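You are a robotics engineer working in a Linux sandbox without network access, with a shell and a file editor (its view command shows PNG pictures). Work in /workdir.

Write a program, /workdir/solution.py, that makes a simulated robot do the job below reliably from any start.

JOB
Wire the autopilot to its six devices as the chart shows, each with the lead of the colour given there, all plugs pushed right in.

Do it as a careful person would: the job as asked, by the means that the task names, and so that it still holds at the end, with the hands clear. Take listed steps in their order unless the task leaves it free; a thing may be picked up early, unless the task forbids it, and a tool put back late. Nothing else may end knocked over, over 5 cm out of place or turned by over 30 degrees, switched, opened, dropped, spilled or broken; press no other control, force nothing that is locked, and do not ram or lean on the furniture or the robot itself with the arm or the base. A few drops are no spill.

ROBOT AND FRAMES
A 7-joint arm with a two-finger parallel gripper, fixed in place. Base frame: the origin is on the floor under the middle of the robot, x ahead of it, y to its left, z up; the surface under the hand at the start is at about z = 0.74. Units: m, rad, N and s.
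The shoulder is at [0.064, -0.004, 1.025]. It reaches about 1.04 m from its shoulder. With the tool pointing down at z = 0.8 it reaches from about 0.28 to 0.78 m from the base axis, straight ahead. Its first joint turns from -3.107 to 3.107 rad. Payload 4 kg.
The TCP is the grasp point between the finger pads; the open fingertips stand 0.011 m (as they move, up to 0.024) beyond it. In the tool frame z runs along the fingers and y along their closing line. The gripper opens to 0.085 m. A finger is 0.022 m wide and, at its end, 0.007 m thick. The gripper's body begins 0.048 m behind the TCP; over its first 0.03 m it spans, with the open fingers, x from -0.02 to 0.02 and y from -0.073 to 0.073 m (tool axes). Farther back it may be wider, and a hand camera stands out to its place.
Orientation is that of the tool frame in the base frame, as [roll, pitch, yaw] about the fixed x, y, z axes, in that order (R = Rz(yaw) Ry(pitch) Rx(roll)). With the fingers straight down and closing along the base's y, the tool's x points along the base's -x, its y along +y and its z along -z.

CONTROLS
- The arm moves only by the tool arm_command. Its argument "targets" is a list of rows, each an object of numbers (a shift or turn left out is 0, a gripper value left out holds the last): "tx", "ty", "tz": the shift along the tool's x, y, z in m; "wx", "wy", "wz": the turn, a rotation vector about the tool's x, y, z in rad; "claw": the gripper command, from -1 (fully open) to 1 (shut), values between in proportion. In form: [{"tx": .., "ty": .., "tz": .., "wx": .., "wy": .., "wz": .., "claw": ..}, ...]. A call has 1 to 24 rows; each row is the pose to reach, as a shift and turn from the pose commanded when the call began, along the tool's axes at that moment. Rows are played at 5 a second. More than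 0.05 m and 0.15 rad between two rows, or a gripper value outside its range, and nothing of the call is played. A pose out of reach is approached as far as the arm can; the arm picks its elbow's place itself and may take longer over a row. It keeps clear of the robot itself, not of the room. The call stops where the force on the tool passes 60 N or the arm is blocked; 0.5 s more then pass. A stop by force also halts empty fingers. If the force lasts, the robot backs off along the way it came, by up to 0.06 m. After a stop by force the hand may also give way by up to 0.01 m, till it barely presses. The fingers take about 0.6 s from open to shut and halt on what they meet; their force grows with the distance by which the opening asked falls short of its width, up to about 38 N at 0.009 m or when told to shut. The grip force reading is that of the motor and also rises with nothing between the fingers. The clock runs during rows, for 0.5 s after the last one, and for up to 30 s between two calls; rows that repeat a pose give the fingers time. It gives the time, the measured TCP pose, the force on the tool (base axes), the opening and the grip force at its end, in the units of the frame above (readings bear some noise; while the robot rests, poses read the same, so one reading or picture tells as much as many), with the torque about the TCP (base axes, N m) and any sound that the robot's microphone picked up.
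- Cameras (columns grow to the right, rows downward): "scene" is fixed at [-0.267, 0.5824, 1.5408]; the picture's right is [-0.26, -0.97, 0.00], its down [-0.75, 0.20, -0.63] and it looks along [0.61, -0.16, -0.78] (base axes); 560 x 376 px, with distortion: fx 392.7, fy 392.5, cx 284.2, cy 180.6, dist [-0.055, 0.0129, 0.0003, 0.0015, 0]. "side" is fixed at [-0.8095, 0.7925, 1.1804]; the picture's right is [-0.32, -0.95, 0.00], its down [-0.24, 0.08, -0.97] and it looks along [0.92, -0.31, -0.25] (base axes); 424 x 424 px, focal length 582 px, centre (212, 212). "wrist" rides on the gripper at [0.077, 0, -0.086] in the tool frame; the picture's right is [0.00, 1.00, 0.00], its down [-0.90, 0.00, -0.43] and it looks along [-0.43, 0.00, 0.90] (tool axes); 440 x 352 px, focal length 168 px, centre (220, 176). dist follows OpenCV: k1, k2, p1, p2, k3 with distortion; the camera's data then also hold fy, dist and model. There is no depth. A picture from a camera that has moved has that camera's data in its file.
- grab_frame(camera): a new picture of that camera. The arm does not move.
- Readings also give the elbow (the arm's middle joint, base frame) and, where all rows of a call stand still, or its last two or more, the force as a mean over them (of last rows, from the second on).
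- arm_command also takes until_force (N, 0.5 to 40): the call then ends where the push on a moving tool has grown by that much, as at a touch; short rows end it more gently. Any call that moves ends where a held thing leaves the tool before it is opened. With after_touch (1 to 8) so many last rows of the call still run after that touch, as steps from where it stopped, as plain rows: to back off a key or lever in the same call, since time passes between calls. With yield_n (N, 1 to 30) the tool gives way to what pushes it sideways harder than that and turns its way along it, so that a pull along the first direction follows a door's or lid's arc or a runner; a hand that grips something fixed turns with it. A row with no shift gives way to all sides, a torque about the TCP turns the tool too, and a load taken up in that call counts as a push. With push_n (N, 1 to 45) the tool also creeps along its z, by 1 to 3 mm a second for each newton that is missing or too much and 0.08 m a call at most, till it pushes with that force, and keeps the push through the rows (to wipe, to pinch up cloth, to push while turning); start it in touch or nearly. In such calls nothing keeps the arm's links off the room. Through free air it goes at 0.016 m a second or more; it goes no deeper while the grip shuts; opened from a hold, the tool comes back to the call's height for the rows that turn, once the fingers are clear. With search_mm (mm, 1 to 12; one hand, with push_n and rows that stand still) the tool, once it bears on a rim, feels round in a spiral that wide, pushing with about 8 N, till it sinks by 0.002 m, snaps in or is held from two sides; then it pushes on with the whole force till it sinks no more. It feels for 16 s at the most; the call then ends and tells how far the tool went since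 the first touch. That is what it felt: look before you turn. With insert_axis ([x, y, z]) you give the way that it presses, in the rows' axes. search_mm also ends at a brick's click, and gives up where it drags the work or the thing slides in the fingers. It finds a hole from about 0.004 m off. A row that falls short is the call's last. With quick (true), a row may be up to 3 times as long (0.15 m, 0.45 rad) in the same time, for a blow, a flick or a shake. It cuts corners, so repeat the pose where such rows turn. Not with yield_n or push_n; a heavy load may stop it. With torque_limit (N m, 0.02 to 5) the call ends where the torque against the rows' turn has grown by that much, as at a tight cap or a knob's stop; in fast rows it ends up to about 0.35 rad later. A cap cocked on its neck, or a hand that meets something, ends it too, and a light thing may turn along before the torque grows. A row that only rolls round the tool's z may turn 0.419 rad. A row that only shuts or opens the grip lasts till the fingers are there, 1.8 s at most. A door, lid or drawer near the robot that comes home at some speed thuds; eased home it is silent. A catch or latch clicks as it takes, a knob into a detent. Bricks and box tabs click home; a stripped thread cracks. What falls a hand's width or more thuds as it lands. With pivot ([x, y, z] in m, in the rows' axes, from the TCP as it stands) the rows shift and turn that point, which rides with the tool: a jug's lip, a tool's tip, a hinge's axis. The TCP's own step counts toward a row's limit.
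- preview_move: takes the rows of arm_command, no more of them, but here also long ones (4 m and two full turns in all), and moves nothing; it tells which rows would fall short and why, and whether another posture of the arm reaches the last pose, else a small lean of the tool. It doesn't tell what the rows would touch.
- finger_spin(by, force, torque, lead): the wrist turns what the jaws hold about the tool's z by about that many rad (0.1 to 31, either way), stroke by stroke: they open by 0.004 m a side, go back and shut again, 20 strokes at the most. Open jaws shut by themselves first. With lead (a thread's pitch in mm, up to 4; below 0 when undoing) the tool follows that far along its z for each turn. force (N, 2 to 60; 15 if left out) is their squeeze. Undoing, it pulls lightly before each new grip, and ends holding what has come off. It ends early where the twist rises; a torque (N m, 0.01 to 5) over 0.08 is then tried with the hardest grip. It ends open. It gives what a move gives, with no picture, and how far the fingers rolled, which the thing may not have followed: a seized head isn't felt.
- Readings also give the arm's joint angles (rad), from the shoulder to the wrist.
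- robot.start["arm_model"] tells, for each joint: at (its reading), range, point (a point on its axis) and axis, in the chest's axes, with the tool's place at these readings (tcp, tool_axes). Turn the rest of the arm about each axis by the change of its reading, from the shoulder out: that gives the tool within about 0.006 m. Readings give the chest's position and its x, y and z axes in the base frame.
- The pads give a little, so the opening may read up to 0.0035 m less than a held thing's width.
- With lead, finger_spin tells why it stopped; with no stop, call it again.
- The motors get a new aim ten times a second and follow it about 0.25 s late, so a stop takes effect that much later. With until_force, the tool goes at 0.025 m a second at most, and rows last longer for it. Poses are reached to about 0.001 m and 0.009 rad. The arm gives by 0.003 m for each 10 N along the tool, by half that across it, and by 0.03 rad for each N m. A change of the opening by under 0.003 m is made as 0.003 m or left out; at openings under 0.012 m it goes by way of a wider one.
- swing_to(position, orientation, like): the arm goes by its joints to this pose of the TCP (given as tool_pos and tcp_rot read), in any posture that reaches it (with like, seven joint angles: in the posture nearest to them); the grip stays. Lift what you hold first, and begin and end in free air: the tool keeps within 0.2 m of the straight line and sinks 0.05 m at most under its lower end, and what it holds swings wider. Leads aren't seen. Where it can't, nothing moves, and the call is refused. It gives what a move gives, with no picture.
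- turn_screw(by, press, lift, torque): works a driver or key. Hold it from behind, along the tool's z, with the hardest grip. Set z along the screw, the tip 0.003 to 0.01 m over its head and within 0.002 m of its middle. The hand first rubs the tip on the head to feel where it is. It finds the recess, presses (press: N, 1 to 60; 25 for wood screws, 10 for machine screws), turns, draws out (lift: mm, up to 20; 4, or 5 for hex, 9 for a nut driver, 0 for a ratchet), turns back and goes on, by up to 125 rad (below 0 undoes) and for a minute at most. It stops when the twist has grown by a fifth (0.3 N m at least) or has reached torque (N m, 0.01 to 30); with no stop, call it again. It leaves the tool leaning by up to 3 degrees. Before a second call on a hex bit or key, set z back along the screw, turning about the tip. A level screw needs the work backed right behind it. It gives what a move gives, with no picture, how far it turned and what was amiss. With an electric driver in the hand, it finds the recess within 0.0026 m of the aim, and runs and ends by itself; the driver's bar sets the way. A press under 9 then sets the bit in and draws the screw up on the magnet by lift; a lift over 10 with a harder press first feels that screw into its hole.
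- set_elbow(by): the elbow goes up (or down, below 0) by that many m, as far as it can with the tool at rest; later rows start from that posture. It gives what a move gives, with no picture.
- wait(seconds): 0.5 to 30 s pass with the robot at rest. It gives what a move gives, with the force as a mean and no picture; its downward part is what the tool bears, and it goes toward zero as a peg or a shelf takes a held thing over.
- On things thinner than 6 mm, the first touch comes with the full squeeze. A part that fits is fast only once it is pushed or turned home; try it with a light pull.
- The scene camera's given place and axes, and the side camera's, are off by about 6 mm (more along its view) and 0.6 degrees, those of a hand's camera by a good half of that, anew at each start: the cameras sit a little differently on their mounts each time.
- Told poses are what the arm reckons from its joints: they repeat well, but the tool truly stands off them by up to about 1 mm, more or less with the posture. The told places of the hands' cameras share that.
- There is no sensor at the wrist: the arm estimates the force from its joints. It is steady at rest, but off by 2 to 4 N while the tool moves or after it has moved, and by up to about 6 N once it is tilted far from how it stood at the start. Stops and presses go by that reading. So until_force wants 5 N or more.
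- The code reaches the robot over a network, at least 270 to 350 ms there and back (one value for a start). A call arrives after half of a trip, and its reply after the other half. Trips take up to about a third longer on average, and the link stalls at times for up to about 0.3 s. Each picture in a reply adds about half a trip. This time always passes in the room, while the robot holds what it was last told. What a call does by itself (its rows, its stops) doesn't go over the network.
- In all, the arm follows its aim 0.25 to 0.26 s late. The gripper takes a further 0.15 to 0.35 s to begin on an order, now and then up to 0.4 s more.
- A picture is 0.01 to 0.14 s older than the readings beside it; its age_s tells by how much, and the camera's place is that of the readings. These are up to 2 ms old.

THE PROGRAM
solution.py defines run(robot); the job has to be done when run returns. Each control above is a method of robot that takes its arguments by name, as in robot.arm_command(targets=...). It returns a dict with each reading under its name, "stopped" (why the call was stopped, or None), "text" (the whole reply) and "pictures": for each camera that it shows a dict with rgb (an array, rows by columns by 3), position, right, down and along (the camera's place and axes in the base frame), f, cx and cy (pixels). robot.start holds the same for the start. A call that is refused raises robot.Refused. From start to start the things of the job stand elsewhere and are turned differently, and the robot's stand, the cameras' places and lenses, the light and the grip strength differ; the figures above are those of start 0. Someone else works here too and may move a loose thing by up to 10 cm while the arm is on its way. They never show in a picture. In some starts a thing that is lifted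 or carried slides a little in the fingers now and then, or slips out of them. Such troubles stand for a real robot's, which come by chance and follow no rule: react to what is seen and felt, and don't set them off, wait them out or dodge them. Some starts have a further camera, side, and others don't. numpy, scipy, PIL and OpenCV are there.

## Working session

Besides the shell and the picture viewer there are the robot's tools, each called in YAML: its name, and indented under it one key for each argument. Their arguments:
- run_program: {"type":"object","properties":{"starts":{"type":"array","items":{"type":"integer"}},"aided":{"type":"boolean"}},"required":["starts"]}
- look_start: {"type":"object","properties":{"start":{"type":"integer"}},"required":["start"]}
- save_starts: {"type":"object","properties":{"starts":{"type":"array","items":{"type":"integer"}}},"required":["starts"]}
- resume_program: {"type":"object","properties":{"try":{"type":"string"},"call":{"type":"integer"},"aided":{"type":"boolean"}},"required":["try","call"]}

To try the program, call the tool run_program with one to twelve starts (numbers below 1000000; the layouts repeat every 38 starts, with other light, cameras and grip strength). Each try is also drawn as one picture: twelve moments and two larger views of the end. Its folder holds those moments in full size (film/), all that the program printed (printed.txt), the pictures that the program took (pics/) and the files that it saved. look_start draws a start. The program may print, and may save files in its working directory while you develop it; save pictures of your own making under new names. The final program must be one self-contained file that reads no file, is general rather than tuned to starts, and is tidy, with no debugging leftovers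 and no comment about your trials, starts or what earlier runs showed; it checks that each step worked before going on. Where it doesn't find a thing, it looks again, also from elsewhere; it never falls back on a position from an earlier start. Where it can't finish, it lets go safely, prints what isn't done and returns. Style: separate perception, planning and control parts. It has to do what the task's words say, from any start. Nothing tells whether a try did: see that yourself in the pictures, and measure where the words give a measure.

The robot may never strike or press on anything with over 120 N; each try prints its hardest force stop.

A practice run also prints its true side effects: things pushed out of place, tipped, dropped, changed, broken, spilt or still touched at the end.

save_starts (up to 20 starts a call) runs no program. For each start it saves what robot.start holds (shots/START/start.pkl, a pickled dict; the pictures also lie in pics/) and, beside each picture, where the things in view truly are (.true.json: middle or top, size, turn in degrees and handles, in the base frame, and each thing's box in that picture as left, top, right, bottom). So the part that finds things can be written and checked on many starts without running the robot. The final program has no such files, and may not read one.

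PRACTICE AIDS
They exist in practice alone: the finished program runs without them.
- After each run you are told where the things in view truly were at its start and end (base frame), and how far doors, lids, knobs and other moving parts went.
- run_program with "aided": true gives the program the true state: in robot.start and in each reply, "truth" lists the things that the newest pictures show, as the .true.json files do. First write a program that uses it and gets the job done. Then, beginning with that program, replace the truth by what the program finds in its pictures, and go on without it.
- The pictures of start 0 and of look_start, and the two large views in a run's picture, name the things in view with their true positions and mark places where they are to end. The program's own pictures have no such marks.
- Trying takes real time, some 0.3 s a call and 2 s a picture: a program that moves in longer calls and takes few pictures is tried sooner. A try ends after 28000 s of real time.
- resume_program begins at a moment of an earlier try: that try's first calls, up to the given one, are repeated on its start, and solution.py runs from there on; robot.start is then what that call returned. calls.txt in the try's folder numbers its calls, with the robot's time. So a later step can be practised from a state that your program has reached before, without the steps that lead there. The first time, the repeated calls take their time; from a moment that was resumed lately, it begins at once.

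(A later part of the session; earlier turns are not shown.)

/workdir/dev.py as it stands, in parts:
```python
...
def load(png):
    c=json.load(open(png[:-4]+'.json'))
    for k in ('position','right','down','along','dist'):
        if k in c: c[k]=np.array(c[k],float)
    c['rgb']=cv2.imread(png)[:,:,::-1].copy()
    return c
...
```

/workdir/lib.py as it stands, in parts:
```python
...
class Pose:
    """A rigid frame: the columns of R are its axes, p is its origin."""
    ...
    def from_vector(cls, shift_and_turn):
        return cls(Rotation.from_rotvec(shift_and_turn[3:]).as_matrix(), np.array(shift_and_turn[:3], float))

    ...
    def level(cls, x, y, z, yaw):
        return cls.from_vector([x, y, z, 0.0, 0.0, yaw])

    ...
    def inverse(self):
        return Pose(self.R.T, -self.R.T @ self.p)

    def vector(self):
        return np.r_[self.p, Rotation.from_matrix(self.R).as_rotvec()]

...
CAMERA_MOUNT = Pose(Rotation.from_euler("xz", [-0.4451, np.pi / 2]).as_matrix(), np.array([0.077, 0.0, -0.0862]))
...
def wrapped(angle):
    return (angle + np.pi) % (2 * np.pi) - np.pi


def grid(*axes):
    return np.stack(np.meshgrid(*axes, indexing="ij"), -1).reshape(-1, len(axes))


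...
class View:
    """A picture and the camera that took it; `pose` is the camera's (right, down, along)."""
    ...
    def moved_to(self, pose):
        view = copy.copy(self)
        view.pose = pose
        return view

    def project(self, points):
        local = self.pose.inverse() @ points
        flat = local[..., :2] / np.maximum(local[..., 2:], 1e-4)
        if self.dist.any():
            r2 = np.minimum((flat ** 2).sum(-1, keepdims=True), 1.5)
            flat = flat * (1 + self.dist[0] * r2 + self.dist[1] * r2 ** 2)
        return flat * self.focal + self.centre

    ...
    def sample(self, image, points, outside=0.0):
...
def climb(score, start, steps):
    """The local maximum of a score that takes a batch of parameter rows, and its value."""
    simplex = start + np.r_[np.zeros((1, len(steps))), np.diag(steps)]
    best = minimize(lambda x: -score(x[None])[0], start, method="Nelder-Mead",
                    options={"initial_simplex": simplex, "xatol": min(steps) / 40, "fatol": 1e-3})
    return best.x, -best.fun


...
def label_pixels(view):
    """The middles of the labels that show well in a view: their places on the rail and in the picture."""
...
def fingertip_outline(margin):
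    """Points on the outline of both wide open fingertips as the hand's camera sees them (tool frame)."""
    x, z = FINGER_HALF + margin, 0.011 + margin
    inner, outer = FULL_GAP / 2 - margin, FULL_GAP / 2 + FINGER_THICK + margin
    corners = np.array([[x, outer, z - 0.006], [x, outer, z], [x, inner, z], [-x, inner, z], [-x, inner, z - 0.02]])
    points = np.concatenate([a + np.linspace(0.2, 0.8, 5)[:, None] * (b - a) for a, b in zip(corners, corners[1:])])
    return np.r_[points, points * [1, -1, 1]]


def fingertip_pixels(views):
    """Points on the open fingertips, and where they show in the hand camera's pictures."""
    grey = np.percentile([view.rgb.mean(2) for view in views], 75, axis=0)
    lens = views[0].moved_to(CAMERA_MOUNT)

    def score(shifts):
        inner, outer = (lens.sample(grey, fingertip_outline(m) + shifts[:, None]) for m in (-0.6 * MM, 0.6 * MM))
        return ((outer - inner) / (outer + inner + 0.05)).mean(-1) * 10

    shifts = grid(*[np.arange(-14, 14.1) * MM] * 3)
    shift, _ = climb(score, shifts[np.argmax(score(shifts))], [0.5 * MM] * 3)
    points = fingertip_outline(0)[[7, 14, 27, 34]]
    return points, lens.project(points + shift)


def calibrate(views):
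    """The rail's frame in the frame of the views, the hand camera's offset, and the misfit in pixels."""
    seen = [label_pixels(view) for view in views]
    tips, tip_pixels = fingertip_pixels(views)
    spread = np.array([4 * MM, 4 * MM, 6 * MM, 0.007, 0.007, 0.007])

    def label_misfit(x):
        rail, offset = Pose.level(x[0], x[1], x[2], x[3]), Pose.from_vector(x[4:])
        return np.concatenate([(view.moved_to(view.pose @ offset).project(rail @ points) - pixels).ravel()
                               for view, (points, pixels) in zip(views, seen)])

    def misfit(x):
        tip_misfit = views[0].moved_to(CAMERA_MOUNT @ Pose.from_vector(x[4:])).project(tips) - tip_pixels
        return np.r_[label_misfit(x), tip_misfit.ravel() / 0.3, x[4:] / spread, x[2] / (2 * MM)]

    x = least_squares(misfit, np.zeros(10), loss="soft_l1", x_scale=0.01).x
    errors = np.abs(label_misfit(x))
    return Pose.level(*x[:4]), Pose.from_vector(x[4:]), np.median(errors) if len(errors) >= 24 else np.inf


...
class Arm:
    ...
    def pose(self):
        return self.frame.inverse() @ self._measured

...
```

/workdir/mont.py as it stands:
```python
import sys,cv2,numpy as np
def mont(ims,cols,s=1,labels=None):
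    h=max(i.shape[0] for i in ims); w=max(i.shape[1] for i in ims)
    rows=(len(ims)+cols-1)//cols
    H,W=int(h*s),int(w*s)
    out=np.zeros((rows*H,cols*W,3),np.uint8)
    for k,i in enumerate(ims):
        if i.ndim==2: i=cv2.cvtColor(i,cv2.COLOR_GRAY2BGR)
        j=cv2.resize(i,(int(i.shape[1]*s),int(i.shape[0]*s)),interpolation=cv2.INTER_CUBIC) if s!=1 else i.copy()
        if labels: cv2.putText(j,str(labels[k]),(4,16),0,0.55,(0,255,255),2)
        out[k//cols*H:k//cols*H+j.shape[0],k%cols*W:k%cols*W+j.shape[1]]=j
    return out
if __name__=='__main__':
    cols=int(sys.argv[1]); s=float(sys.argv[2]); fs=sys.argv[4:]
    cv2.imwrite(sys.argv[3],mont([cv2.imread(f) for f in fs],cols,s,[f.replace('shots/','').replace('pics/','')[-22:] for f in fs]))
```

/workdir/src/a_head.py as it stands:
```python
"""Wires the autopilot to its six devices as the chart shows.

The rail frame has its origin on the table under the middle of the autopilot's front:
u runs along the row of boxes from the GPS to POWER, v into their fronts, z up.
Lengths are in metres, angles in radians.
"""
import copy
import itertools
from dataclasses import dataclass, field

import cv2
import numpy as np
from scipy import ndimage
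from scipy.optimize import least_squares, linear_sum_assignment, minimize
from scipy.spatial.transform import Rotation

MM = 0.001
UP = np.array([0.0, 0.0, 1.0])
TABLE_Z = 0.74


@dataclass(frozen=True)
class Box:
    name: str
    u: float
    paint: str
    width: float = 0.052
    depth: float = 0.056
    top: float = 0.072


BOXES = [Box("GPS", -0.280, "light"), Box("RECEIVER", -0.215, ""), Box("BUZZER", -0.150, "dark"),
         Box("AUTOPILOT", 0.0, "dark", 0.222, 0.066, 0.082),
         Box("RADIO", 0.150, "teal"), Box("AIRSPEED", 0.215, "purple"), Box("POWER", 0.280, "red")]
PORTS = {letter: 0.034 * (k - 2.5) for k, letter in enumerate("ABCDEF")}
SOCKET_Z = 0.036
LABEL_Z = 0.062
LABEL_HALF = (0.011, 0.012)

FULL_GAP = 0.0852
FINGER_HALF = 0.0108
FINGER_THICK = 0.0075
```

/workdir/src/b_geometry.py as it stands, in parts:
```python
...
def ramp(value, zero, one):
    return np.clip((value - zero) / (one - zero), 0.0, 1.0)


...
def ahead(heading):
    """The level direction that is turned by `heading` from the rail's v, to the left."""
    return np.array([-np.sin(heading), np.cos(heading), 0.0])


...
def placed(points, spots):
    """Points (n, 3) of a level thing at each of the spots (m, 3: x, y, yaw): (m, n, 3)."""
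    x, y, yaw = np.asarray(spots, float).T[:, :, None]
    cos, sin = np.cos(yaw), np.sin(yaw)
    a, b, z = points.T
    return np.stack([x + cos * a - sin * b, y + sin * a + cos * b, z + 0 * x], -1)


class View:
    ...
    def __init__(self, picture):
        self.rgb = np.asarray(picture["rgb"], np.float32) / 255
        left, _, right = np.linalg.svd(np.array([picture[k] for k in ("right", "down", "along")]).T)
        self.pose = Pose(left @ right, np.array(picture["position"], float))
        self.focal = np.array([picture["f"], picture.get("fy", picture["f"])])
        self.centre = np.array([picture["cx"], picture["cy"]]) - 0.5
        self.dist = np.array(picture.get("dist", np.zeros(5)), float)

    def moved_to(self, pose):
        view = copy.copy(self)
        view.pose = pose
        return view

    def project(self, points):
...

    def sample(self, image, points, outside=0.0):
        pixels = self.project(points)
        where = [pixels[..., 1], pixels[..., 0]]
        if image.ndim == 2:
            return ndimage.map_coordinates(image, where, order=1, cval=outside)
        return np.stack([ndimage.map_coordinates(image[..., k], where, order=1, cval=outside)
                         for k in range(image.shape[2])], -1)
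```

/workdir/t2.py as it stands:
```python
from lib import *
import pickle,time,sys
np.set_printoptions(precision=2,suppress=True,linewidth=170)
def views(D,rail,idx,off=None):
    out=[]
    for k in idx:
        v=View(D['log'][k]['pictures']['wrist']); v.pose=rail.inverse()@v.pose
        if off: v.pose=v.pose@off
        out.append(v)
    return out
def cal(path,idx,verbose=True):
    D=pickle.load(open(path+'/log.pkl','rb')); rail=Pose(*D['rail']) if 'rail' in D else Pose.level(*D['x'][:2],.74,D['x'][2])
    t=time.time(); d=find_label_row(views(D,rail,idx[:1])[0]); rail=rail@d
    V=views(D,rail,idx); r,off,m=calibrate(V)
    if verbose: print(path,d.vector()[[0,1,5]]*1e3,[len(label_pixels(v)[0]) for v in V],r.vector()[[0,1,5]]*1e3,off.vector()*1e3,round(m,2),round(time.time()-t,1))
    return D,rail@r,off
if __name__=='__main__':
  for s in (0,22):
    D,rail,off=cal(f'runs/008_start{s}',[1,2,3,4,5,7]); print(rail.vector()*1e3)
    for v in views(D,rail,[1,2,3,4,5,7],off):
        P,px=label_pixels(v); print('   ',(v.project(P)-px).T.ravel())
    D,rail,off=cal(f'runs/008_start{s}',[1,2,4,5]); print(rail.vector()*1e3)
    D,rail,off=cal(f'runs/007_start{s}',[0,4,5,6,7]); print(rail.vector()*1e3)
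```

View /workdir/v/a.png

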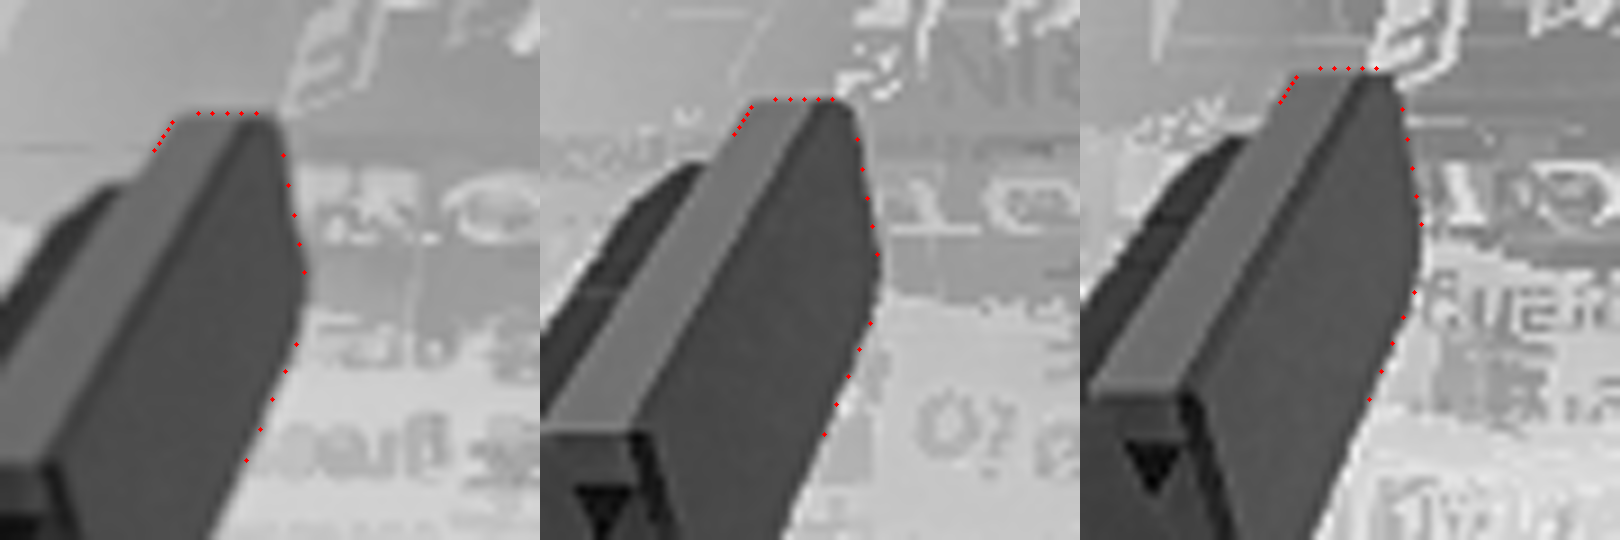

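```bash
cd /workdir; python3 - <<'E'
s=open('src/d_fine.py').read()
s=s.replace("x, z = FINGER_HALF + margin, 0.011 + margin","x, z = 0.0096 + margin, 0.011 + margin")
s=s.replace("np.percentile([view.rgb.mean(2) for view in views], 75, axis=0)","np.max([view.rgb.mean(2) for view in views], axis=0)")
s=s.replace("shifts = grid(*[np.arange(-14, 14.1) * MM] * 3)","shifts = grid(*[np.arange(-18, 18.1, 1.2) * MM] * 3)")
s=s.replace("def calibrate(views):","def calibrate(views, table_views):").replace("fingertip_pixels(views)\n    spread","fingertip_pixels(table_views)\n    spread")
open('src/d_fine.py','w').write(s)
E
sed -i 's/FINGER_THICK = 0.0075/FINGER_THICK = 0.0078/; s/FINGER_HALF = 0.0108/FINGER_HALF = 0.011/' src/a_head.py; cat src/[a-y]_*.py > lib.py
sed -i 's/r,off,m=calibrate(V)/r,off,m=calibrate(V,views(D,rail,range(len(D["log"]))))/' t2.py
cat > t8.py <<'E'
from t2 import *
import glob,lib
rows=[];acc=[];CAL={}
us=np.arange(-.31,.31,.0002); zs=np.arange(.08,.02,-.0002)
for p in sorted(glob.glob('runs/010_start*/log.pkl')):
    idx=[1,2,3,4,5,7]
    D,rail,off=cal(p[:-8],idx,False); CAL[p[:-8]]=(rail.R,rail.p,off.R,off.p)
    V=views(D,rail,idx); seen=[label_pixels(v) for v in V]
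    def f(x):
        r,o=Pose.level(x[0],x[1],.74-rail.p[2],x[2]),Pose.from_vector(x[3:])
        return np.r_[np.concatenate([(v.moved_to(v.pose@o).project(r@P)-px).ravel() for v,(P,px) in zip(V,seen)]),x[3:]/.007]
    x=least_squares(f,np.zeros(9),loss='soft_l1',x_scale=.01).x
    tip=np.array([0,0,.02]); o2=Pose.from_vector(x[3:])
    d=((CAMERA_MOUNT@o2)@((CAMERA_MOUNT@off).inverse()@tip)-tip)*1e3
    print(p[9:-8],'z',round((rail.p[2]-.74)*1e3,2),off.vector()*1e3,'label-only minus fingers',d); rows.append([(rail.p[2]-.74)*1e3,*d])
    im=0
    for k in (4,5):
        v=views(D,rail,[k],off)[0]; im=im+v.sample(v.rgb,np.stack(np.broadcast_arrays(us[None],0.,zs[:,None]),-1))
    acc.append(im/im[50:150,1400:1700].mean())
print(np.mean(rows,0),np.std(rows,0)); pickle.dump(CAL,open('cal.pkl','wb'))
A=np.mean(acc,0); np.save('face.npy',A); A=np.clip(A/A.max(),0,1)**.6*255
cv2.imwrite('v/a.png',A[:,950:2150,::-1])
g=np.mean(acc,0).mean(2)
for u in (-.017,.017):
    c=np.argmin(abs(us-u)); pr=g[:,c-5:c+6].mean(1); i=np.where((pr[1:-1]>pr[:-2])&(pr[1:-1]>pr[2:]))[0]+1; print(u,zs[i]*1e3,pr[i])
    pr=g[:,c+42:c+48].mean(1); d=np.gradient(pr); print(zs[d.argmax()]*1e3,zs[d.argmin()]*1e3)
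pr=g[215:226].mean(0)[1000:2100]; i=np.where((pr[1:-1]>pr[:-2])&(pr[1:-1]>pr[2:])&(pr[1:-1]>np.median(pr)*1.1))[0]+1; print(us[1000:2100][i]*1e3)
E
python3 t8.py
```

```text
start0 z -0.92 [-1.2   0.58 -0.4   2.04 -0.07  0.2 ] label-only minus fingers [ 0.02 -0.03 -1.01]
start1 z -1.49 [ 3.91 -0.63 10.49  1.1   8.88 -1.86] label-only minus fingers [ 1.02 -0.25 -2.32]
start12 z -0.99 [-2.12  0.49 -3.72 -2.37 -4.83  0.56] label-only minus fingers [-0.44  0.41 -0.96]
start17 z -1.96 [-2.52  0.91  0.2   1.5  -1.38  0.31] label-only minus fingers [-1.12  1.03 -1.88]
start22 z -1.53 [-3.38 -1.54  1.71  1.9  -3.98  0.4 ] label-only minus fingers [-0.55  0.17 -1.43]
start24 z -1.19 [ 1.91 -0.98  0.13  3.16  3.34  0.12] label-only minus fingers [-0.39 -0.13 -1.11]
start31 z -1.22 [-0.42  3.66 11.91 -2.08  0.34  0.35] label-only minus fingers [ 0.86 -0.5  -2.08]
start36 z -1.04 [ 1.4   2.45  3.15  0.24  6.89 -0.71] label-only minus fingers [-0.71 -0.03 -0.74]
start4 z -1.87 [ 3.27  3.52 -0.9  -2.11  0.6  -0.05] label-only minus fingers [-0.75 -0.45 -1.74]
start6 z -1.86 [ 4.26 -3.84  3.25 -0.37 -0.89 -0.15] label-only minus fingers [-0.6  -0.61 -1.86]
start7 z -0.37 [-2.85  3.3  -4.65 -0.22 -0.08  0.14] label-only minus fingers [-0.55  0.03 -0.21]
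[-1.31 -0.29 -0.03 -1.39] [0.46 0.64 0.44 0.61]
-0.017 [77.4 77.  71.6 66.  58.6 52.4 46.8 45.4 39.4 33.  26.8] [0.42 0.42 1.88 1.84 1.82 1.8  0.39 0.39 0.6  0.55 0.36]
73.3999999999998 50.99999999999917
0.017 [71.4 65.8 58.8 52.4 45.4 39.4 32.4 27.  20.6] [1.46 1.46 1.47 1.46 0.32 0.52 0.5  0.3  0.28]
73.3999999999998 50.99999999999917
[-105.6  -98.4  -92.   -86.4  -82.8  -78.   -74.6  -68.4  -57.8  -44.2  -24.   -10.2   13.6   20.6   47.6   54.6   81.8   88.6  105.8][ WARN:0@16.130] global loadsave.cpp:1063 imwrite_ Unsupported depth image for selected encoder is fallbacked to CV_8U.
```

View /workdir/v/a.png

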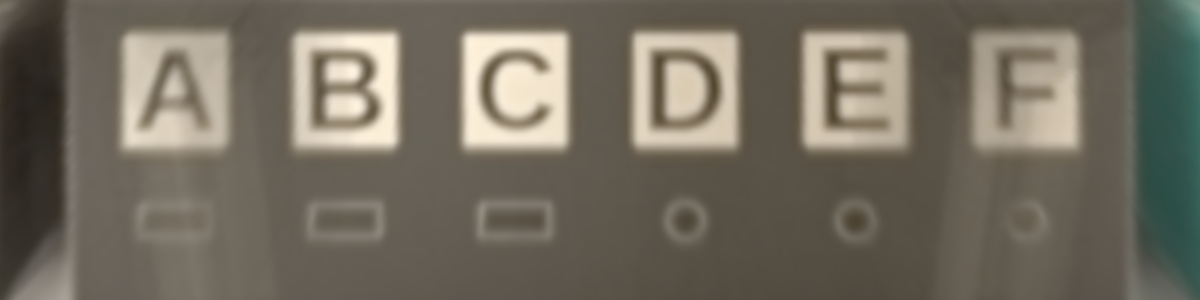

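```bash
cd /workdir; sed -i 's/x, z = 0.0096 + margin, 0.011 + margin/x, z = 0.0096 + margin, 0.0097 + margin/' src/d_fine.py; sed -i 's/LABEL_HALF = .*/LABEL_HALF = (0.0108, 0.0117)/' src/a_head.py; cat src/[a-y]_*.py > lib.py; python3 t8.py 2>/dev/null | sed -n 12p
cat > data.py <<'E'
from lib import *
import pickle
np.set_printoptions(precision=2,suppress=True,linewidth=170)
CAL=pickle.load(open('cal.pkl','rb'))
def get(path):
    D=pickle.load(open(path+'/log.pkl','rb')); a,b,c,d=CAL[path]; rail,off=Pose(a,b),Pose(c,d); V=[]
    for L in D['log']:
        v=View(L['pictures']['wrist']); V.append(v.moved_to(rail.inverse()@v.pose@off))
    s=int(path.split('start')[1]); T={}
    import json,glob
    for f in glob.glob(f'shots/{s}/pics/*.true.json'):
        J=json.load(open(f)); J=J if isinstance(J,list) else J.get('things',J)
        for t in J:
            if 'plug' in t['name']:
                p=rail.inverse()@np.array(t['middle']); T[tuple(t['middle'])]=(t['name'].split()[0],p,wrapped(np.radians(t['turned'] if 'turned' in t else t['yaw_deg'])-rail.vector()[5]))
    return V,list(T.values())
E
head -c 400 shots/0/pics/000_scene.true.json
```

```text
[-0.17 -0.31 -0.1  -0.03] [0.48 0.59 0.48 0.57]
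{"time_s": 0.0, "things": [{"name": "blue lead", "centre": [0.16, 0.445, 0.744], "corners": [[0.165, 0.372, 0.744], [0.197, 0.529, 0.746], [0.155, 0.534, 0.746], [0.133, 0.378, 0.742]], "top_z": 0.746, "box": [255, 233, 327, 254]}, {"name": "blue plug", "centre": [0.201, 0.554, 0.746], "size": [0.017, 0.013, 0.034], "yaw": -9.0, "tilt": 90, "foot_top_z": [0.74, 0.753], "box": [236, 234, 255, 243]}
```

```bash
cd /workdir; sed -i "s/t\['middle'\]/t['centre']/g; s/t\['turned'\] if 'turned' in t else t\['yaw_deg'\]/t['yaw']/" data.py
cat > t9.py <<'E'
from data import *
from mont import mont
ims=[]
for path in CAL:
    V,T=get(path); out={}
    for v in V[6:9]:
        tab=v.sample(v.rgb,grid(np.arange(-.3,.3,.01),np.arange(-.22,-.02,.01),[0]),np.nan); tab=np.nanmedian(tab,0)
        n=v.rgb/tab
        for c,p,h in T:
            px=v.project(p)
            if 10<px[0]<430 and 10<px[1]<190: out.setdefault(c,[]).append(v.sample(n,(p-.004*ahead(h)+UP*.006)[None])[0])
    s=path[9:]+str(tab)
    for c in ('orange','yellow','green','blue','white'):
        m=np.median(out[c],0).astype(np.float32); h=cv2.cvtColor(m[None,None],cv2.COLOR_RGB2HSV)[0,0]; s+=f' {c[0]} {h[0]:.0f} {h[1]:.2f} {h[2]:.2f}'
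    print(s)
    if path[14:] in ('4','17','24','7'):
        ims+=[(np.clip(V[k].rgb[:200,:,::-1]/tab[::-1]*.65,0,1)*255).astype(np.uint8) for k in (13,14)]
cv2.imwrite('v/a.png',mont(ims,2,2))
E
python3 t9.py
```

```text
start0[0.65 0.56 0.47] o 25 0.81 1.42 y 48 0.88 1.41 g 133 0.53 0.75 b 217 0.68 1.14 w 198 0.10 1.70
start1[0.69 0.63 0.52] o 25 0.76 1.35 y 50 0.87 1.33 g 134 0.54 0.81 b 215 0.71 0.96 w 193 0.06 1.47
start12[0.62 0.55 0.45] o 24 0.82 1.44 y 48 0.85 1.41 g 133 0.53 0.72 b 216 0.72 0.97 w 223 0.05 1.66
start17[0.63 0.56 0.46] o 24 0.83 1.29 y 48 0.89 1.39 g 134 0.46 0.94 b 217 0.69 1.09 w 237 0.02 1.43
start22[0.61 0.56 0.46] o 25 0.83 1.35 y 47 0.82 1.44 g 134 0.51 0.81 b 217 0.70 1.03 w 342 0.01 1.29
start24[0.58 0.54 0.44] o 24 0.81 1.41 y 49 0.88 1.43 g 133 0.54 0.73 b 215 0.70 1.00 w 200 0.04 1.53
start31[0.57 0.52 0.42] o 24 0.82 1.43 y 47 0.87 1.37 g 133 0.55 0.75 b 216 0.75 1.07 w 270 0.01 1.47
start36[0.63 0.56 0.48] o 27 0.78 1.30 y 48 0.91 1.17 g 133 0.56 0.76 b 215 0.71 1.10 w 206 0.05 1.45
start4[0.65 0.59 0.5 ] o 25 0.75 1.38 y 50 0.82 1.36 g 132 0.55 0.74 b 215 0.73 1.00 w 204 0.09 1.49
start6[0.65 0.61 0.52] o 27 0.81 1.30 y 53 0.71 1.33 g 132 0.50 0.84 b 215 0.69 1.09 w 213 0.08 1.47
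start7[0.6  0.57 0.49] o 23 0.78 1.40 y 49 0.88 1.46 g 134 0.56 0.79 b 216 0.68 1.04 w 209 0.07 1.63
```

View /workdir/v/a.png

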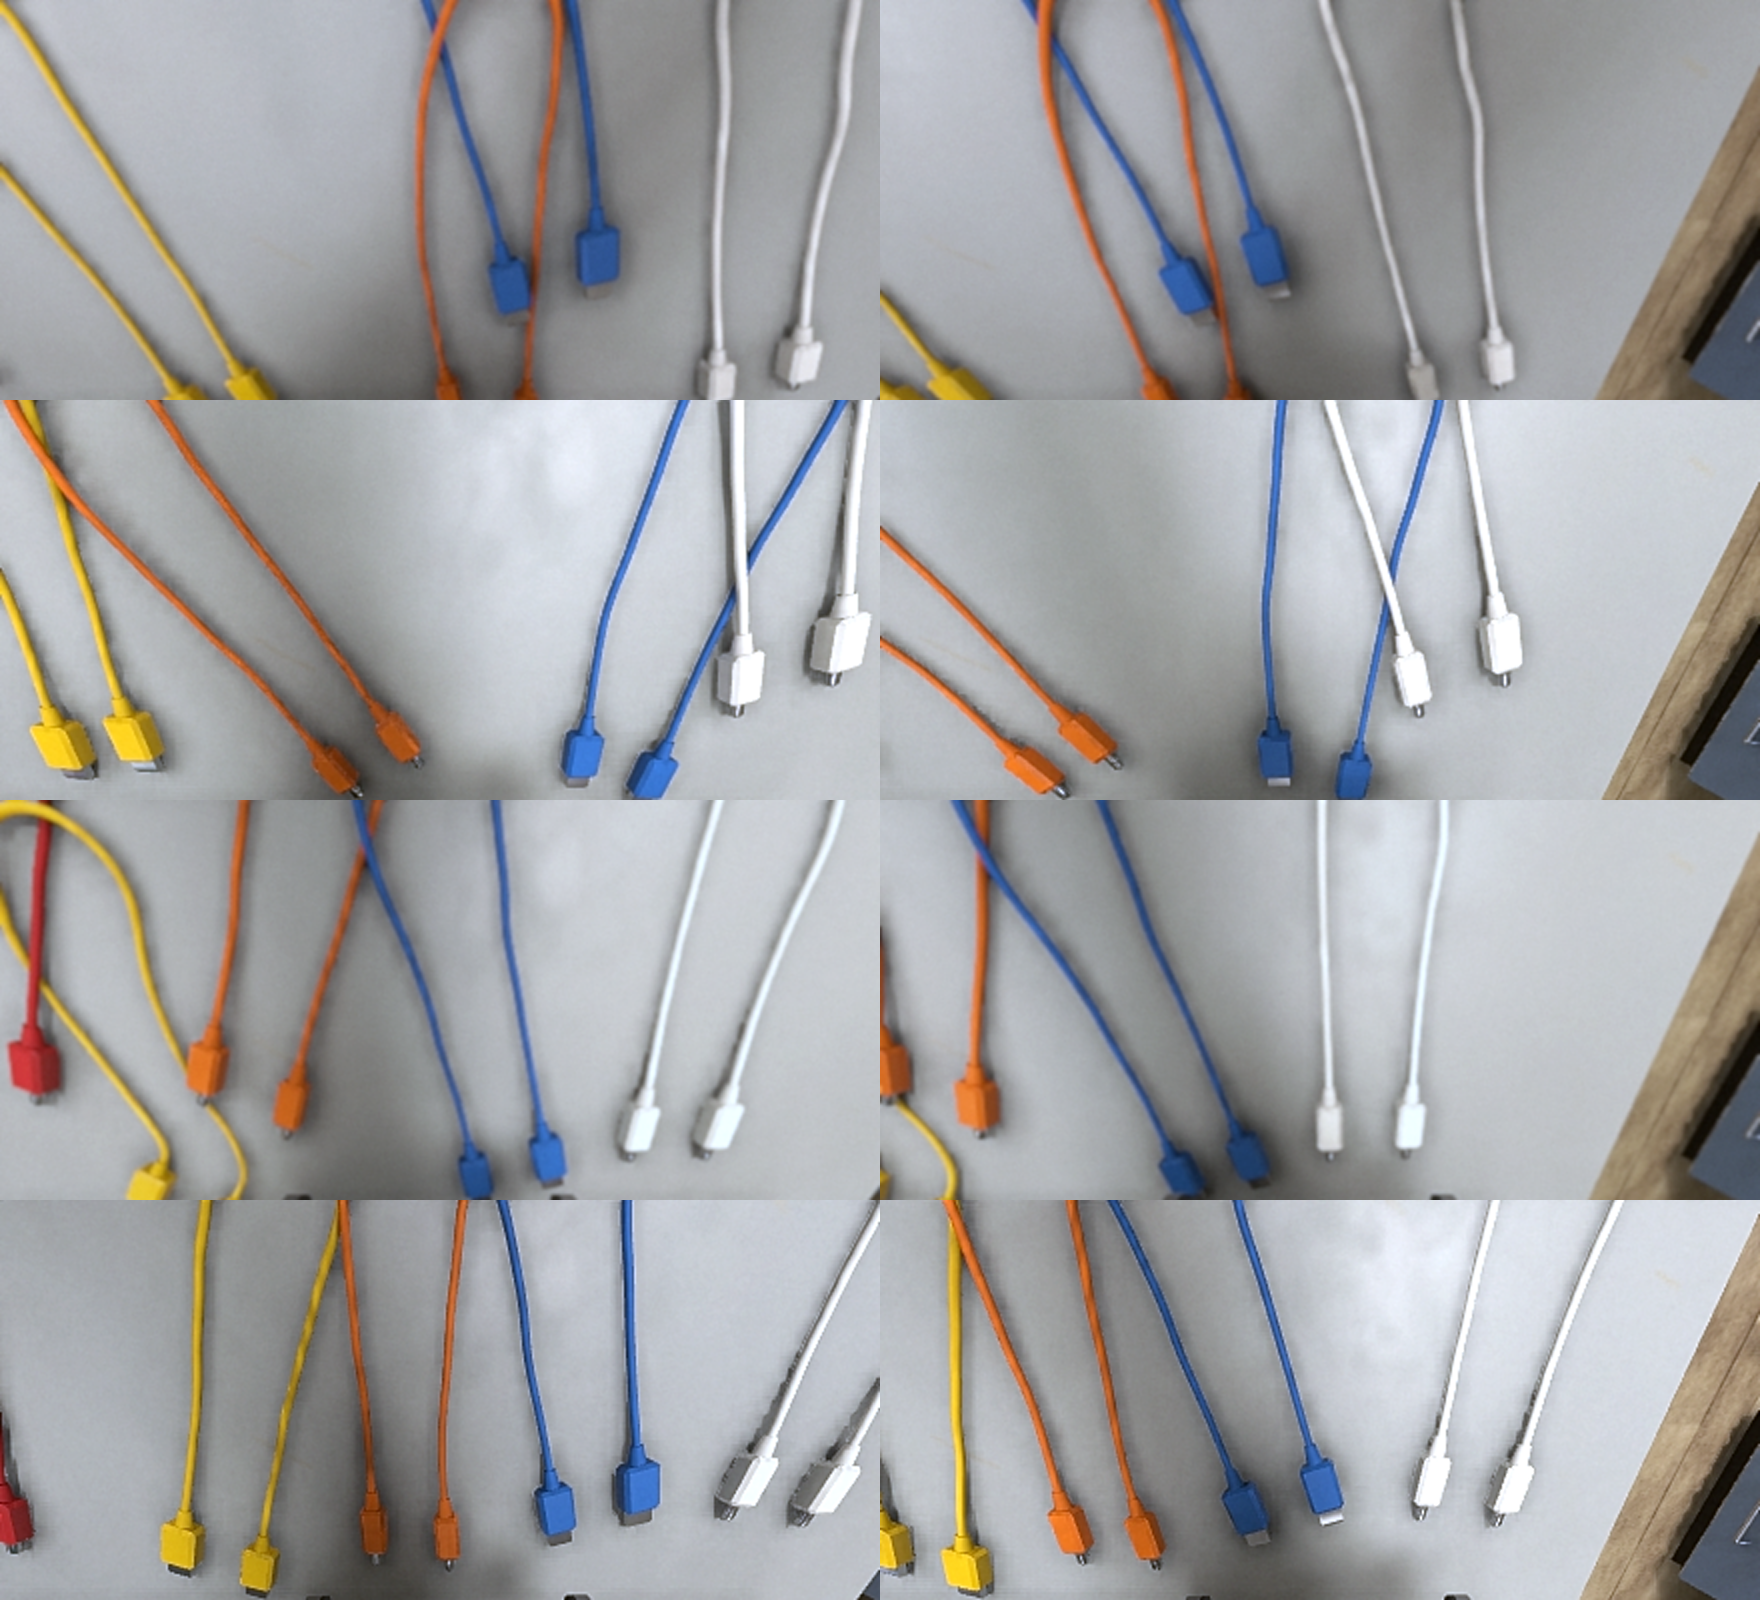

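```bash
cd /workdir; cat >> src/a_head.py <<'E'

HUES = {"red": (357, 15), "orange": (25, 13), "yellow": (50, 14), "green": (133, 40), "blue": (216, 28)}
COLOURS = [*HUES, "white"]
PLUG_LENGTH = 0.025
PLUG_HEIGHT = 0.013
PIN_LENGTH = 0.009
FLAT_WIDTH, ROUND_WIDTH = 0.017, 0.013
E
cat > src/f_leads.py <<'E'


# ---------------------------------------------------------------- perception: the leads

@dataclass
class Plug:
    """A loose plug: the middle of its body, and the way its pin points."""
    colour: str
    p: np.ndarray
    heading: float
    width: float
    score: float

    @property
    def pose(self):
        return Pose.level(*self.p, self.heading)


def colour_maps(rgb):
    """How much each pixel of a white-balanced picture has each lead's hue."""
    hue, saturation, _ = cv2.split(cv2.cvtColor(rgb.astype(np.float32), cv2.COLOR_RGB2HSV))
    return {colour: ramp(np.abs((hue - centre + 180) % 360 - 180), width + 2, width - 2)
            * ramp(saturation, 0.12, 0.42 if colour == "green" else 0.6)
            for colour, (centre, width) in HUES.items()}


def lead_maps(view):
    """For each lead's colour, how much each pixel shows it; NaN where the hand hides the table."""
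    table = np.nanmedian(view.sample(view.rgb, grid(np.arange(-0.34, 0.34, 0.005), np.arange(-0.26, -0.01, 0.005), [0]),
                                     np.nan, clear=True), 0)
    rgb = view.rgb / table
    maps = colour_maps(rgb)
    pale = rgb.min(2)
    coloured = sum(maps.values()) > 0.2
    ground = cv2.medianBlur(np.uint8(np.clip(np.where(coloured, 1, pale) * 100, 0, 255)), 41) / 100
    maps["white"] = ramp(pale / np.maximum(ground, 0.6), 1.06, 1.24) * ~coloured
    return {colour: m.astype(np.float32) for colour, m in maps.items()}


def plug_score(views, colour, width, spots):
    """How well a plug at each of the spots (x, y, heading, z) matches the outline of its colour."""
    a, b = width / 2, PLUG_LENGTH / 2
    edge = np.array([[side * a, t * b, 0] for side in (-1, 1) for t in (-0.7, -0.35, 0, 0.35, 0.7)]
                    + [[t * a, b, 0] for t in (-0.5, -0.2, 0.2, 0.5)] + [[t * a, -b, 0] for t in (-0.85, 0.85)])
    normal = np.repeat([[-1, 0, 0], [1, 0, 0], [0, 1, 0], [0, -1, 0]], [5, 5, 4, 2], 0)
    solid = np.r_[grid([-a / 2, a / 2], [-0.6 * b, 0, 0.6 * b], [0]), grid([0], -b - np.array([3, 6, 9, 14]) * MM, [0])]
    lift = spots[:, 3, None, None] * UP
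    edge, solid = placed(edge, spots[:, :3]) + lift, placed(solid, spots[:, :3]) + lift
    normal = placed(normal, spots[:, :3] * [0, 0, 1])
    scores = []
    for view in views:
        image, margin = view.leads[colour], max(1.2 * MM, 1.3 * view.pose.p[2] / view.focal[0])
        facing = ((view.pose.p - edge) * normal).sum(-1, keepdims=True) / view.pose.p[2]
        outline = edge - UP * np.clip(facing * 10, -1, 1) * (PLUG_HEIGHT / 2 - 1.5 * MM)
        inner, outer, body = (view.sample(image, points, np.nan, clear=True)
                              for points in (outline - margin * normal, outline + margin * normal, solid))
        scores.append(0.6 * (inner - outer).mean(-1) + 0.4 * body.mean(-1))
    scores = np.array(scores)
    return np.nansum(scores, 0) / (np.isfinite(scores).sum(0) + 0.1)


def fit_plug(views, colour, width, spot, free_height=False):
    steps = np.array([2 * MM, 2 * MM, 0.15, 2 * MM])[:4 if free_height else 3]

    def score(x):
        return 10 * plug_score(views, colour, width, np.c_[x, np.tile(spot[len(steps):], (len(x), 1))])

    x, best = climb(score, spot[:len(steps)], steps)
    u, v, heading, z = np.r_[x, spot[len(steps):]]
    return Plug(colour, np.array([u, v, z]), wrapped(heading), width, best / 10)


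def find_plugs(views, colour, width, area):
    """The plugs of a colour that lie within an area (least u, least v, most u, most v), the clearest first."""
    us, vs = np.arange(area[0], area[2], 2 * MM), np.arange(area[1], area[3], 2 * MM)
    cells = grid(us, vs, [PLUG_HEIGHT / 2])
    seen = np.array([view.sample(view.leads[colour], cells, np.nan, clear=True) for view in views])
    plan = (np.nansum(seen, 0) / (np.isfinite(seen).sum(0) + 0.01)).reshape(len(us), len(vs))
    blob = ndimage.gaussian_filter(plan, 2.5) - ndimage.gaussian_filter(plan, 10)
    peaks = np.flatnonzero((blob == ndimage.maximum_filter(blob, 5)) & (blob > 0.15))
    peaks = peaks[np.argsort(-blob.ravel()[peaks])[:10]]
    tries = grid(*[np.arange(-9, 9.1, 3) * MM] * 2, np.radians(np.arange(0, 360, 15)), [0])
    spots = np.concatenate([tries + [u, v, 0, z] for u, v, z in cells[peaks]] or [np.zeros((0, 4))])
    scores = plug_score(views, colour, width, spots)
    plugs = []
    while len(plugs) < 4 and len(spots) and scores.max() > 0.3:
        spot = spots[scores.argmax()]
        plugs.append(fit_plug(views, colour, width, spot))
        apart = np.linalg.norm(spots[:, :2] - spot[:2], axis=1) > 0.012
        spots, scores = spots[apart], scores[apart]
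    return sorted(plugs, key=lambda plug: -plug.score)
E
python3 - <<'E'
s=open('src/b_geometry.py').read()
s=s.replace('''    def sample(self, image, points, outside=0.0):
        pixels = self.project(points)
        where = [pixels[..., 1], pixels[..., 0]]
''','''    def sample(self, image, points, outside=0.0, clear=False):
        """An image's values at the points; with `clear`, rows that the hand may hide count as outside."""
        pixels = self.project(points)
        where = [pixels[..., 1], pixels[..., 0]]
        if clear:
            image = image[:self.clear_rows]
''').replace('''        self.dist = np.array(picture.get("dist", np.zeros(5)), float)
''','''        self.dist = np.array(picture.get("dist", np.zeros(5)), float)
        self.clear_rows = 192

    @functools.cached_property
    def leads(self):
        return lead_maps(self)
''')
open('src/b_geometry.py','w').write(s)
E
sed -i 's/^import itertools/import functools\nimport itertools/' src/a_head.py; cat src/[a-y]_*.py > lib.py
cat > t10.py <<'E'
from data import *
import time
W=dict(blue=.017,yellow=.017,green=.017,white=.013,orange=.013,red=.013)
E=[];E2=[]
for path in CAL:
    V,T=get(path); s=path[9:]; t=time.time()
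    for c in COLOURS:
        P=find_plugs(V[6:9],c,W[c],(-.42,-.29,.42,-.01)); s+=f' {c[0]} '+','.join(f'{p.score:.2f}'[1:] for p in P)
        for cc,p,h in T:
            if cc==c:
                q=min(P[:2],key=lambda q:np.linalg.norm(q.p-p)); e=Pose.level(*p,h).inverse()@q.p; E.append([*e*1e3,np.degrees(wrapped(q.heading-h))])
                q=fit_plug(V[9:16],c,W[c],np.r_[q.p[:2],q.heading,q.p[2]],True); e=Pose.level(*p,h).inverse()@q.p
                if q.score>.3: E2.append([*e*1e3,np.degrees(wrapped(q.heading-h)),q.score])
    print(s,round(time.time()-t,1))
for e in (np.array(E),np.array(E2)):
    m=np.median(e,0); print(len(e),m,e.std(0)); print(e[(abs(e-m)[:,:4]>[2,2,2,6]).any(1)])
E
python3 t10.py
```

```text
start0 r .84,.83,.66,.65 o .85,.84,.84,.66 y .76,.75,.61,.58 g .72,.71,.65,.63 b .84,.82,.64,.53 w .85,.75 3.5
start1 r .86,.84,.84 o .85,.84,.84,.65 y .78,.78,.72,.62 g .83,.83,.81 b .76,.75,.75,.58 w .72,.68,.49,.43 3.5
start12 r .87,.87,.86,.58 o .85,.85,.43,.35 y .85,.80,.65,.58 g .86,.85,.85,.85 b .85,.84,.64,.51 w .81,.71,.70,.53 3.5
start17 r .80,.78,.57,.56 o .80,.79,.39,.36 y .75,.75,.62,.61 g .74,.72,.55,.51 b .79,.79,.60,.59 w .68,.64,.35 3.1
start22 r .81,.80,.63,.58 o .81,.79,.65,.63 y .81,.81,.77,.77 g .81,.75,.75,.53 b .83,.83,.81,.81 w .70,.67,.67,.38 3.5
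start24 r .84,.82,.66,.63 o .81,.80,.65,.62 y .83,.83,.77,.77 g .79,.78,.57,.57 b .81,.81,.79,.79 w .74,.74,.70 3.7
start31 r .81,.81,.76,.55 o .81,.79,.57,.55 y .74,.73,.59,.57 g .79,.79,.79,.61 b .78,.78,.78,.54 w .64,.59 3.2
start36 r .84,.84,.84,.66 o .85,.85,.84,.84 y .77,.76,.61,.58 g .85,.85,.52,.50 b .86,.84,.65,.53 w .85,.85,.73,.52 3.7
start4 r .82,.81,.55,.54 o .80,.76,.76,.57 y .75,.69,.62,.60 g .69,.69,.67,.54 b .77,.76,.76,.60 w .70,.70,.69,.69 3.3
start6 r .80,.80,.80,.80 o .79,.78,.62,.61 y .81,.81,.80,.54 g .76,.76,.61,.60 b .80,.79,.79,.49 w .71,.71,.71 3.5
start7 r .90,.89,.89,.58 o .88,.88,.36,.35 y .87,.85,.85,.58 g .92,.91,.56,.55 b .87,.87,.87,.67 w .72,.68 3.7
110 [-0.41 -4.96  0.32 -0.02] [14.93  2.01  0.54 23.46]
[[  40.84   -3.32    0.18    1.5 ]
 [ -41.83   -6.03    0.18   -0.1 ]
 [  -2.93   -4.34    0.61    3.3 ]
 [  -0.22   -8.31   -0.37   -1.29]
 [ -42.59   -2.39    0.19    0.57]
 [  -0.63   -2.55    0.19   -0.43]
 [  41.09   -4.25    0.19    0.78]
 [  -1.48   -2.81    0.19    2.9 ]
 [  40.76    2.28    0.45   -3.73]
 [   1.97   -5.53    0.45   -0.17]
 [  44.11  -14.74    0.45    9.57]
 [  -1.19   -7.53   -0.55    1.47]
 [  41.18   -5.62    0.45    0.46]
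 [   0.78   -2.45    0.7    -1.24]
 [ -41.13   -4.67    0.7     0.27]
 [  -0.92  -14.34    0.7   171.28]
 [  -0.48   -6.81    0.7  -175.91]
 [ -43.44   -4.31    0.52   -1.38]
 [  -0.64   -2.17    0.52   -1.46]
 [  -1.04   -2.61    0.52    0.06]
 [ -41.13   -8.87   -0.48    4.65]
 [   1.78   -5.31   -0.27   -0.34]
 [   0.9    -2.54   -0.27    1.16]
 [   2.03   -3.5    -0.27   -2.76]
 [ -41.49   -7.1    -0.27   -0.7 ]
 [  42.54   -5.85   -0.27   -0.86]
 [  40.01   -4.74   -0.34    1.78]
 [  -1.15   -7.24   -0.34   -0.3 ]
 [  -2.45   -5.55   -0.34   -1.32]
 [   0.32   -1.93    1.21    0.22]
 [   0.2    -1.95    1.21    0.47]
 [   0.85   -2.43    1.21   -0.01]
 [   0.61   -2.8     1.21   -0.98]
 [  42.59   -2.99    1.21   -0.07]]
72 [-0.16 -5.46  0.97  0.15  0.81] [17.87  1.87  0.7   1.69  0.06]
[[-42.34  -5.93   0.85   0.17   0.85]
 [-42.64  -2.76   1.04   0.32   0.8 ]
 [ -0.68  -2.92   1.04  -0.68   0.8 ]
 [  1.06  -3.88  -1.54  -0.91   0.8 ]
 [ 41.24  -3.88   0.23   0.23   0.82]
 [ 40.68   1.71   0.96  -4.65   0.81]
 [ 44.58 -15.34   0.99   9.37   0.78]
 [ 41.95  -5.4    1.33  -0.75   0.68]
 [-41.42  -4.85   1.1    0.45   0.83]
 [-43.42  -4.62   1.    -0.36   0.84]
 [-41.25  -8.83  -0.95   4.75   0.8 ]
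 [-41.19  -6.57  -0.42  -2.29   0.76]
 [ 42.64  -6.32   0.6   -1.07   0.7 ]
 [ 40.19  -4.26   0.47   0.6    0.81]
 [ -0.05  -3.39   1.49  -0.59   0.84]
 [ -0.    -2.57   1.72   1.9    0.84]
 [  0.56  -3.     1.49   1.16   0.89]
 [ 42.36  -3.07   1.63   2.26   0.87]]
```

```bash
cd /workdir; python3 - <<'E'
s=open('src/f_leads.py').read()
a=s.index("    plugs = []\n    while")
s=s[:a]+'''    plugs = []
    while len(plugs) < 3 and len(spots) and scores.max() > 0.3:
        spot = spots[scores.argmax()]
        plug = fit_plug(views, colour, width, spot)
        if all(np.linalg.norm(plug.p - other.p) > 0.011 for other in plugs):
            plugs.append(plug)
        inside = np.abs(plug.pose.inverse() @ spots[:, [0, 1, 3]])[:, :2] < [0.009, 0.02]
        apart = ~inside.all(1) & (np.linalg.norm(spots[:, :2] - spot[:2], axis=1) > 0.005)
        spots, scores = spots[apart], scores[apart]
    return sorted(plugs, key=lambda plug: -plug.score)
'''
s=s.replace('''    solid = np.r_[grid([-a / 2, a / 2], [-0.6 * b, 0, 0.6 * b], [0]), grid([0], -b - np.array([3, 6, 9, 14]) * MM, [0])]
''','''    solid = np.r_[grid([-a / 2, a / 2], [-0.6 * b, 0, 0.6 * b], [0]),
                  grid([0], -b - np.array([4, 7, 10, 14]) * MM, [0]), grid([0], b + np.array([7, 11]) * MM, [0])]
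    weights = np.repeat([0.2 / 6, 0.2 / 4, -0.1 / 2], [6, 4, 2])
''').replace("0.4 * body.mean(-1))","body @ weights)")
open('src/f_leads.py','w').write(s)
E
cat src/[a-y]_*.py > lib.py
cat > t11.py <<'E'
from data import *
import lib
W=dict(blue=.017,yellow=.017,green=.017,white=.013,orange=.013,red=.013)
DD=[get(p) for p in list(CAL)[::2]]
for L in (.021,.022,.023,.024,.025,.026):
  lib.PLUG_LENGTH=L; E={}
  for V,T in DD:
    for c,p,h in T:
        q=fit_plug(V[9:16],c,W[c],np.r_[(p-.005*ahead(h))[:2],h,.0065],True); e=Pose.level(*p,h).inverse()@q.p
        if q.score>.5: E.setdefault(W[c],[]).append([*e*1e3,np.degrees(wrapped(q.heading-h)),q.score*100])
  for w,e in E.items(): print(L,w,np.mean(e,0),np.std(e,0))
E
python3 t11.py
```

```text
0.021 0.017 [-0.28 -2.93  1.01  0.05 79.56] [0.78 1.15 0.74 1.45 4.65]
0.021 0.013 [ 0.22 -3.4   1.22 -0.44 76.8 ] [0.95 0.86 0.68 1.18 5.19]
0.022 0.017 [-0.28 -3.4   1.07 -0.17 81.16] [0.79 1.22 0.78 1.02 4.62]
0.022 0.013 [ 0.2  -3.95  1.22 -0.53 77.61] [0.95 0.85 0.74 1.25 5.32]
0.023 0.017 [-0.27 -3.81  1.07 -0.06 82.28] [0.79 1.19 0.75 1.42 5.02]
0.023 0.013 [ 0.15 -4.32  1.18 -0.56 77.85] [0.94 0.84 0.64 1.29 6.09]
0.024 0.017 [-0.24 -4.11  1.    0.15 82.45] [0.78 1.13 0.86 1.59 5.34]
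0.024 0.013 [ 0.15 -4.72  1.07 -0.77 77.79] [0.95 0.74 0.53 1.36 6.63]
0.025 0.017 [-0.26 -4.44  0.95  0.25 81.7 ] [0.76 1.21 0.84 1.06 5.2 ]
0.025 0.013 [ 0.16 -5.15  1.05 -0.54 77.3 ] [0.94 0.85 0.56 1.36 6.93]
0.026 0.017 [ 0.08 -4.73  0.49  0.05 80.41] [1.7  1.19 2.28 1.2  4.53]
0.026 0.013 [ 0.09 -5.56  1.02 -0.14 76.39] [1.03 0.95 0.56 1.04 6.85]
```

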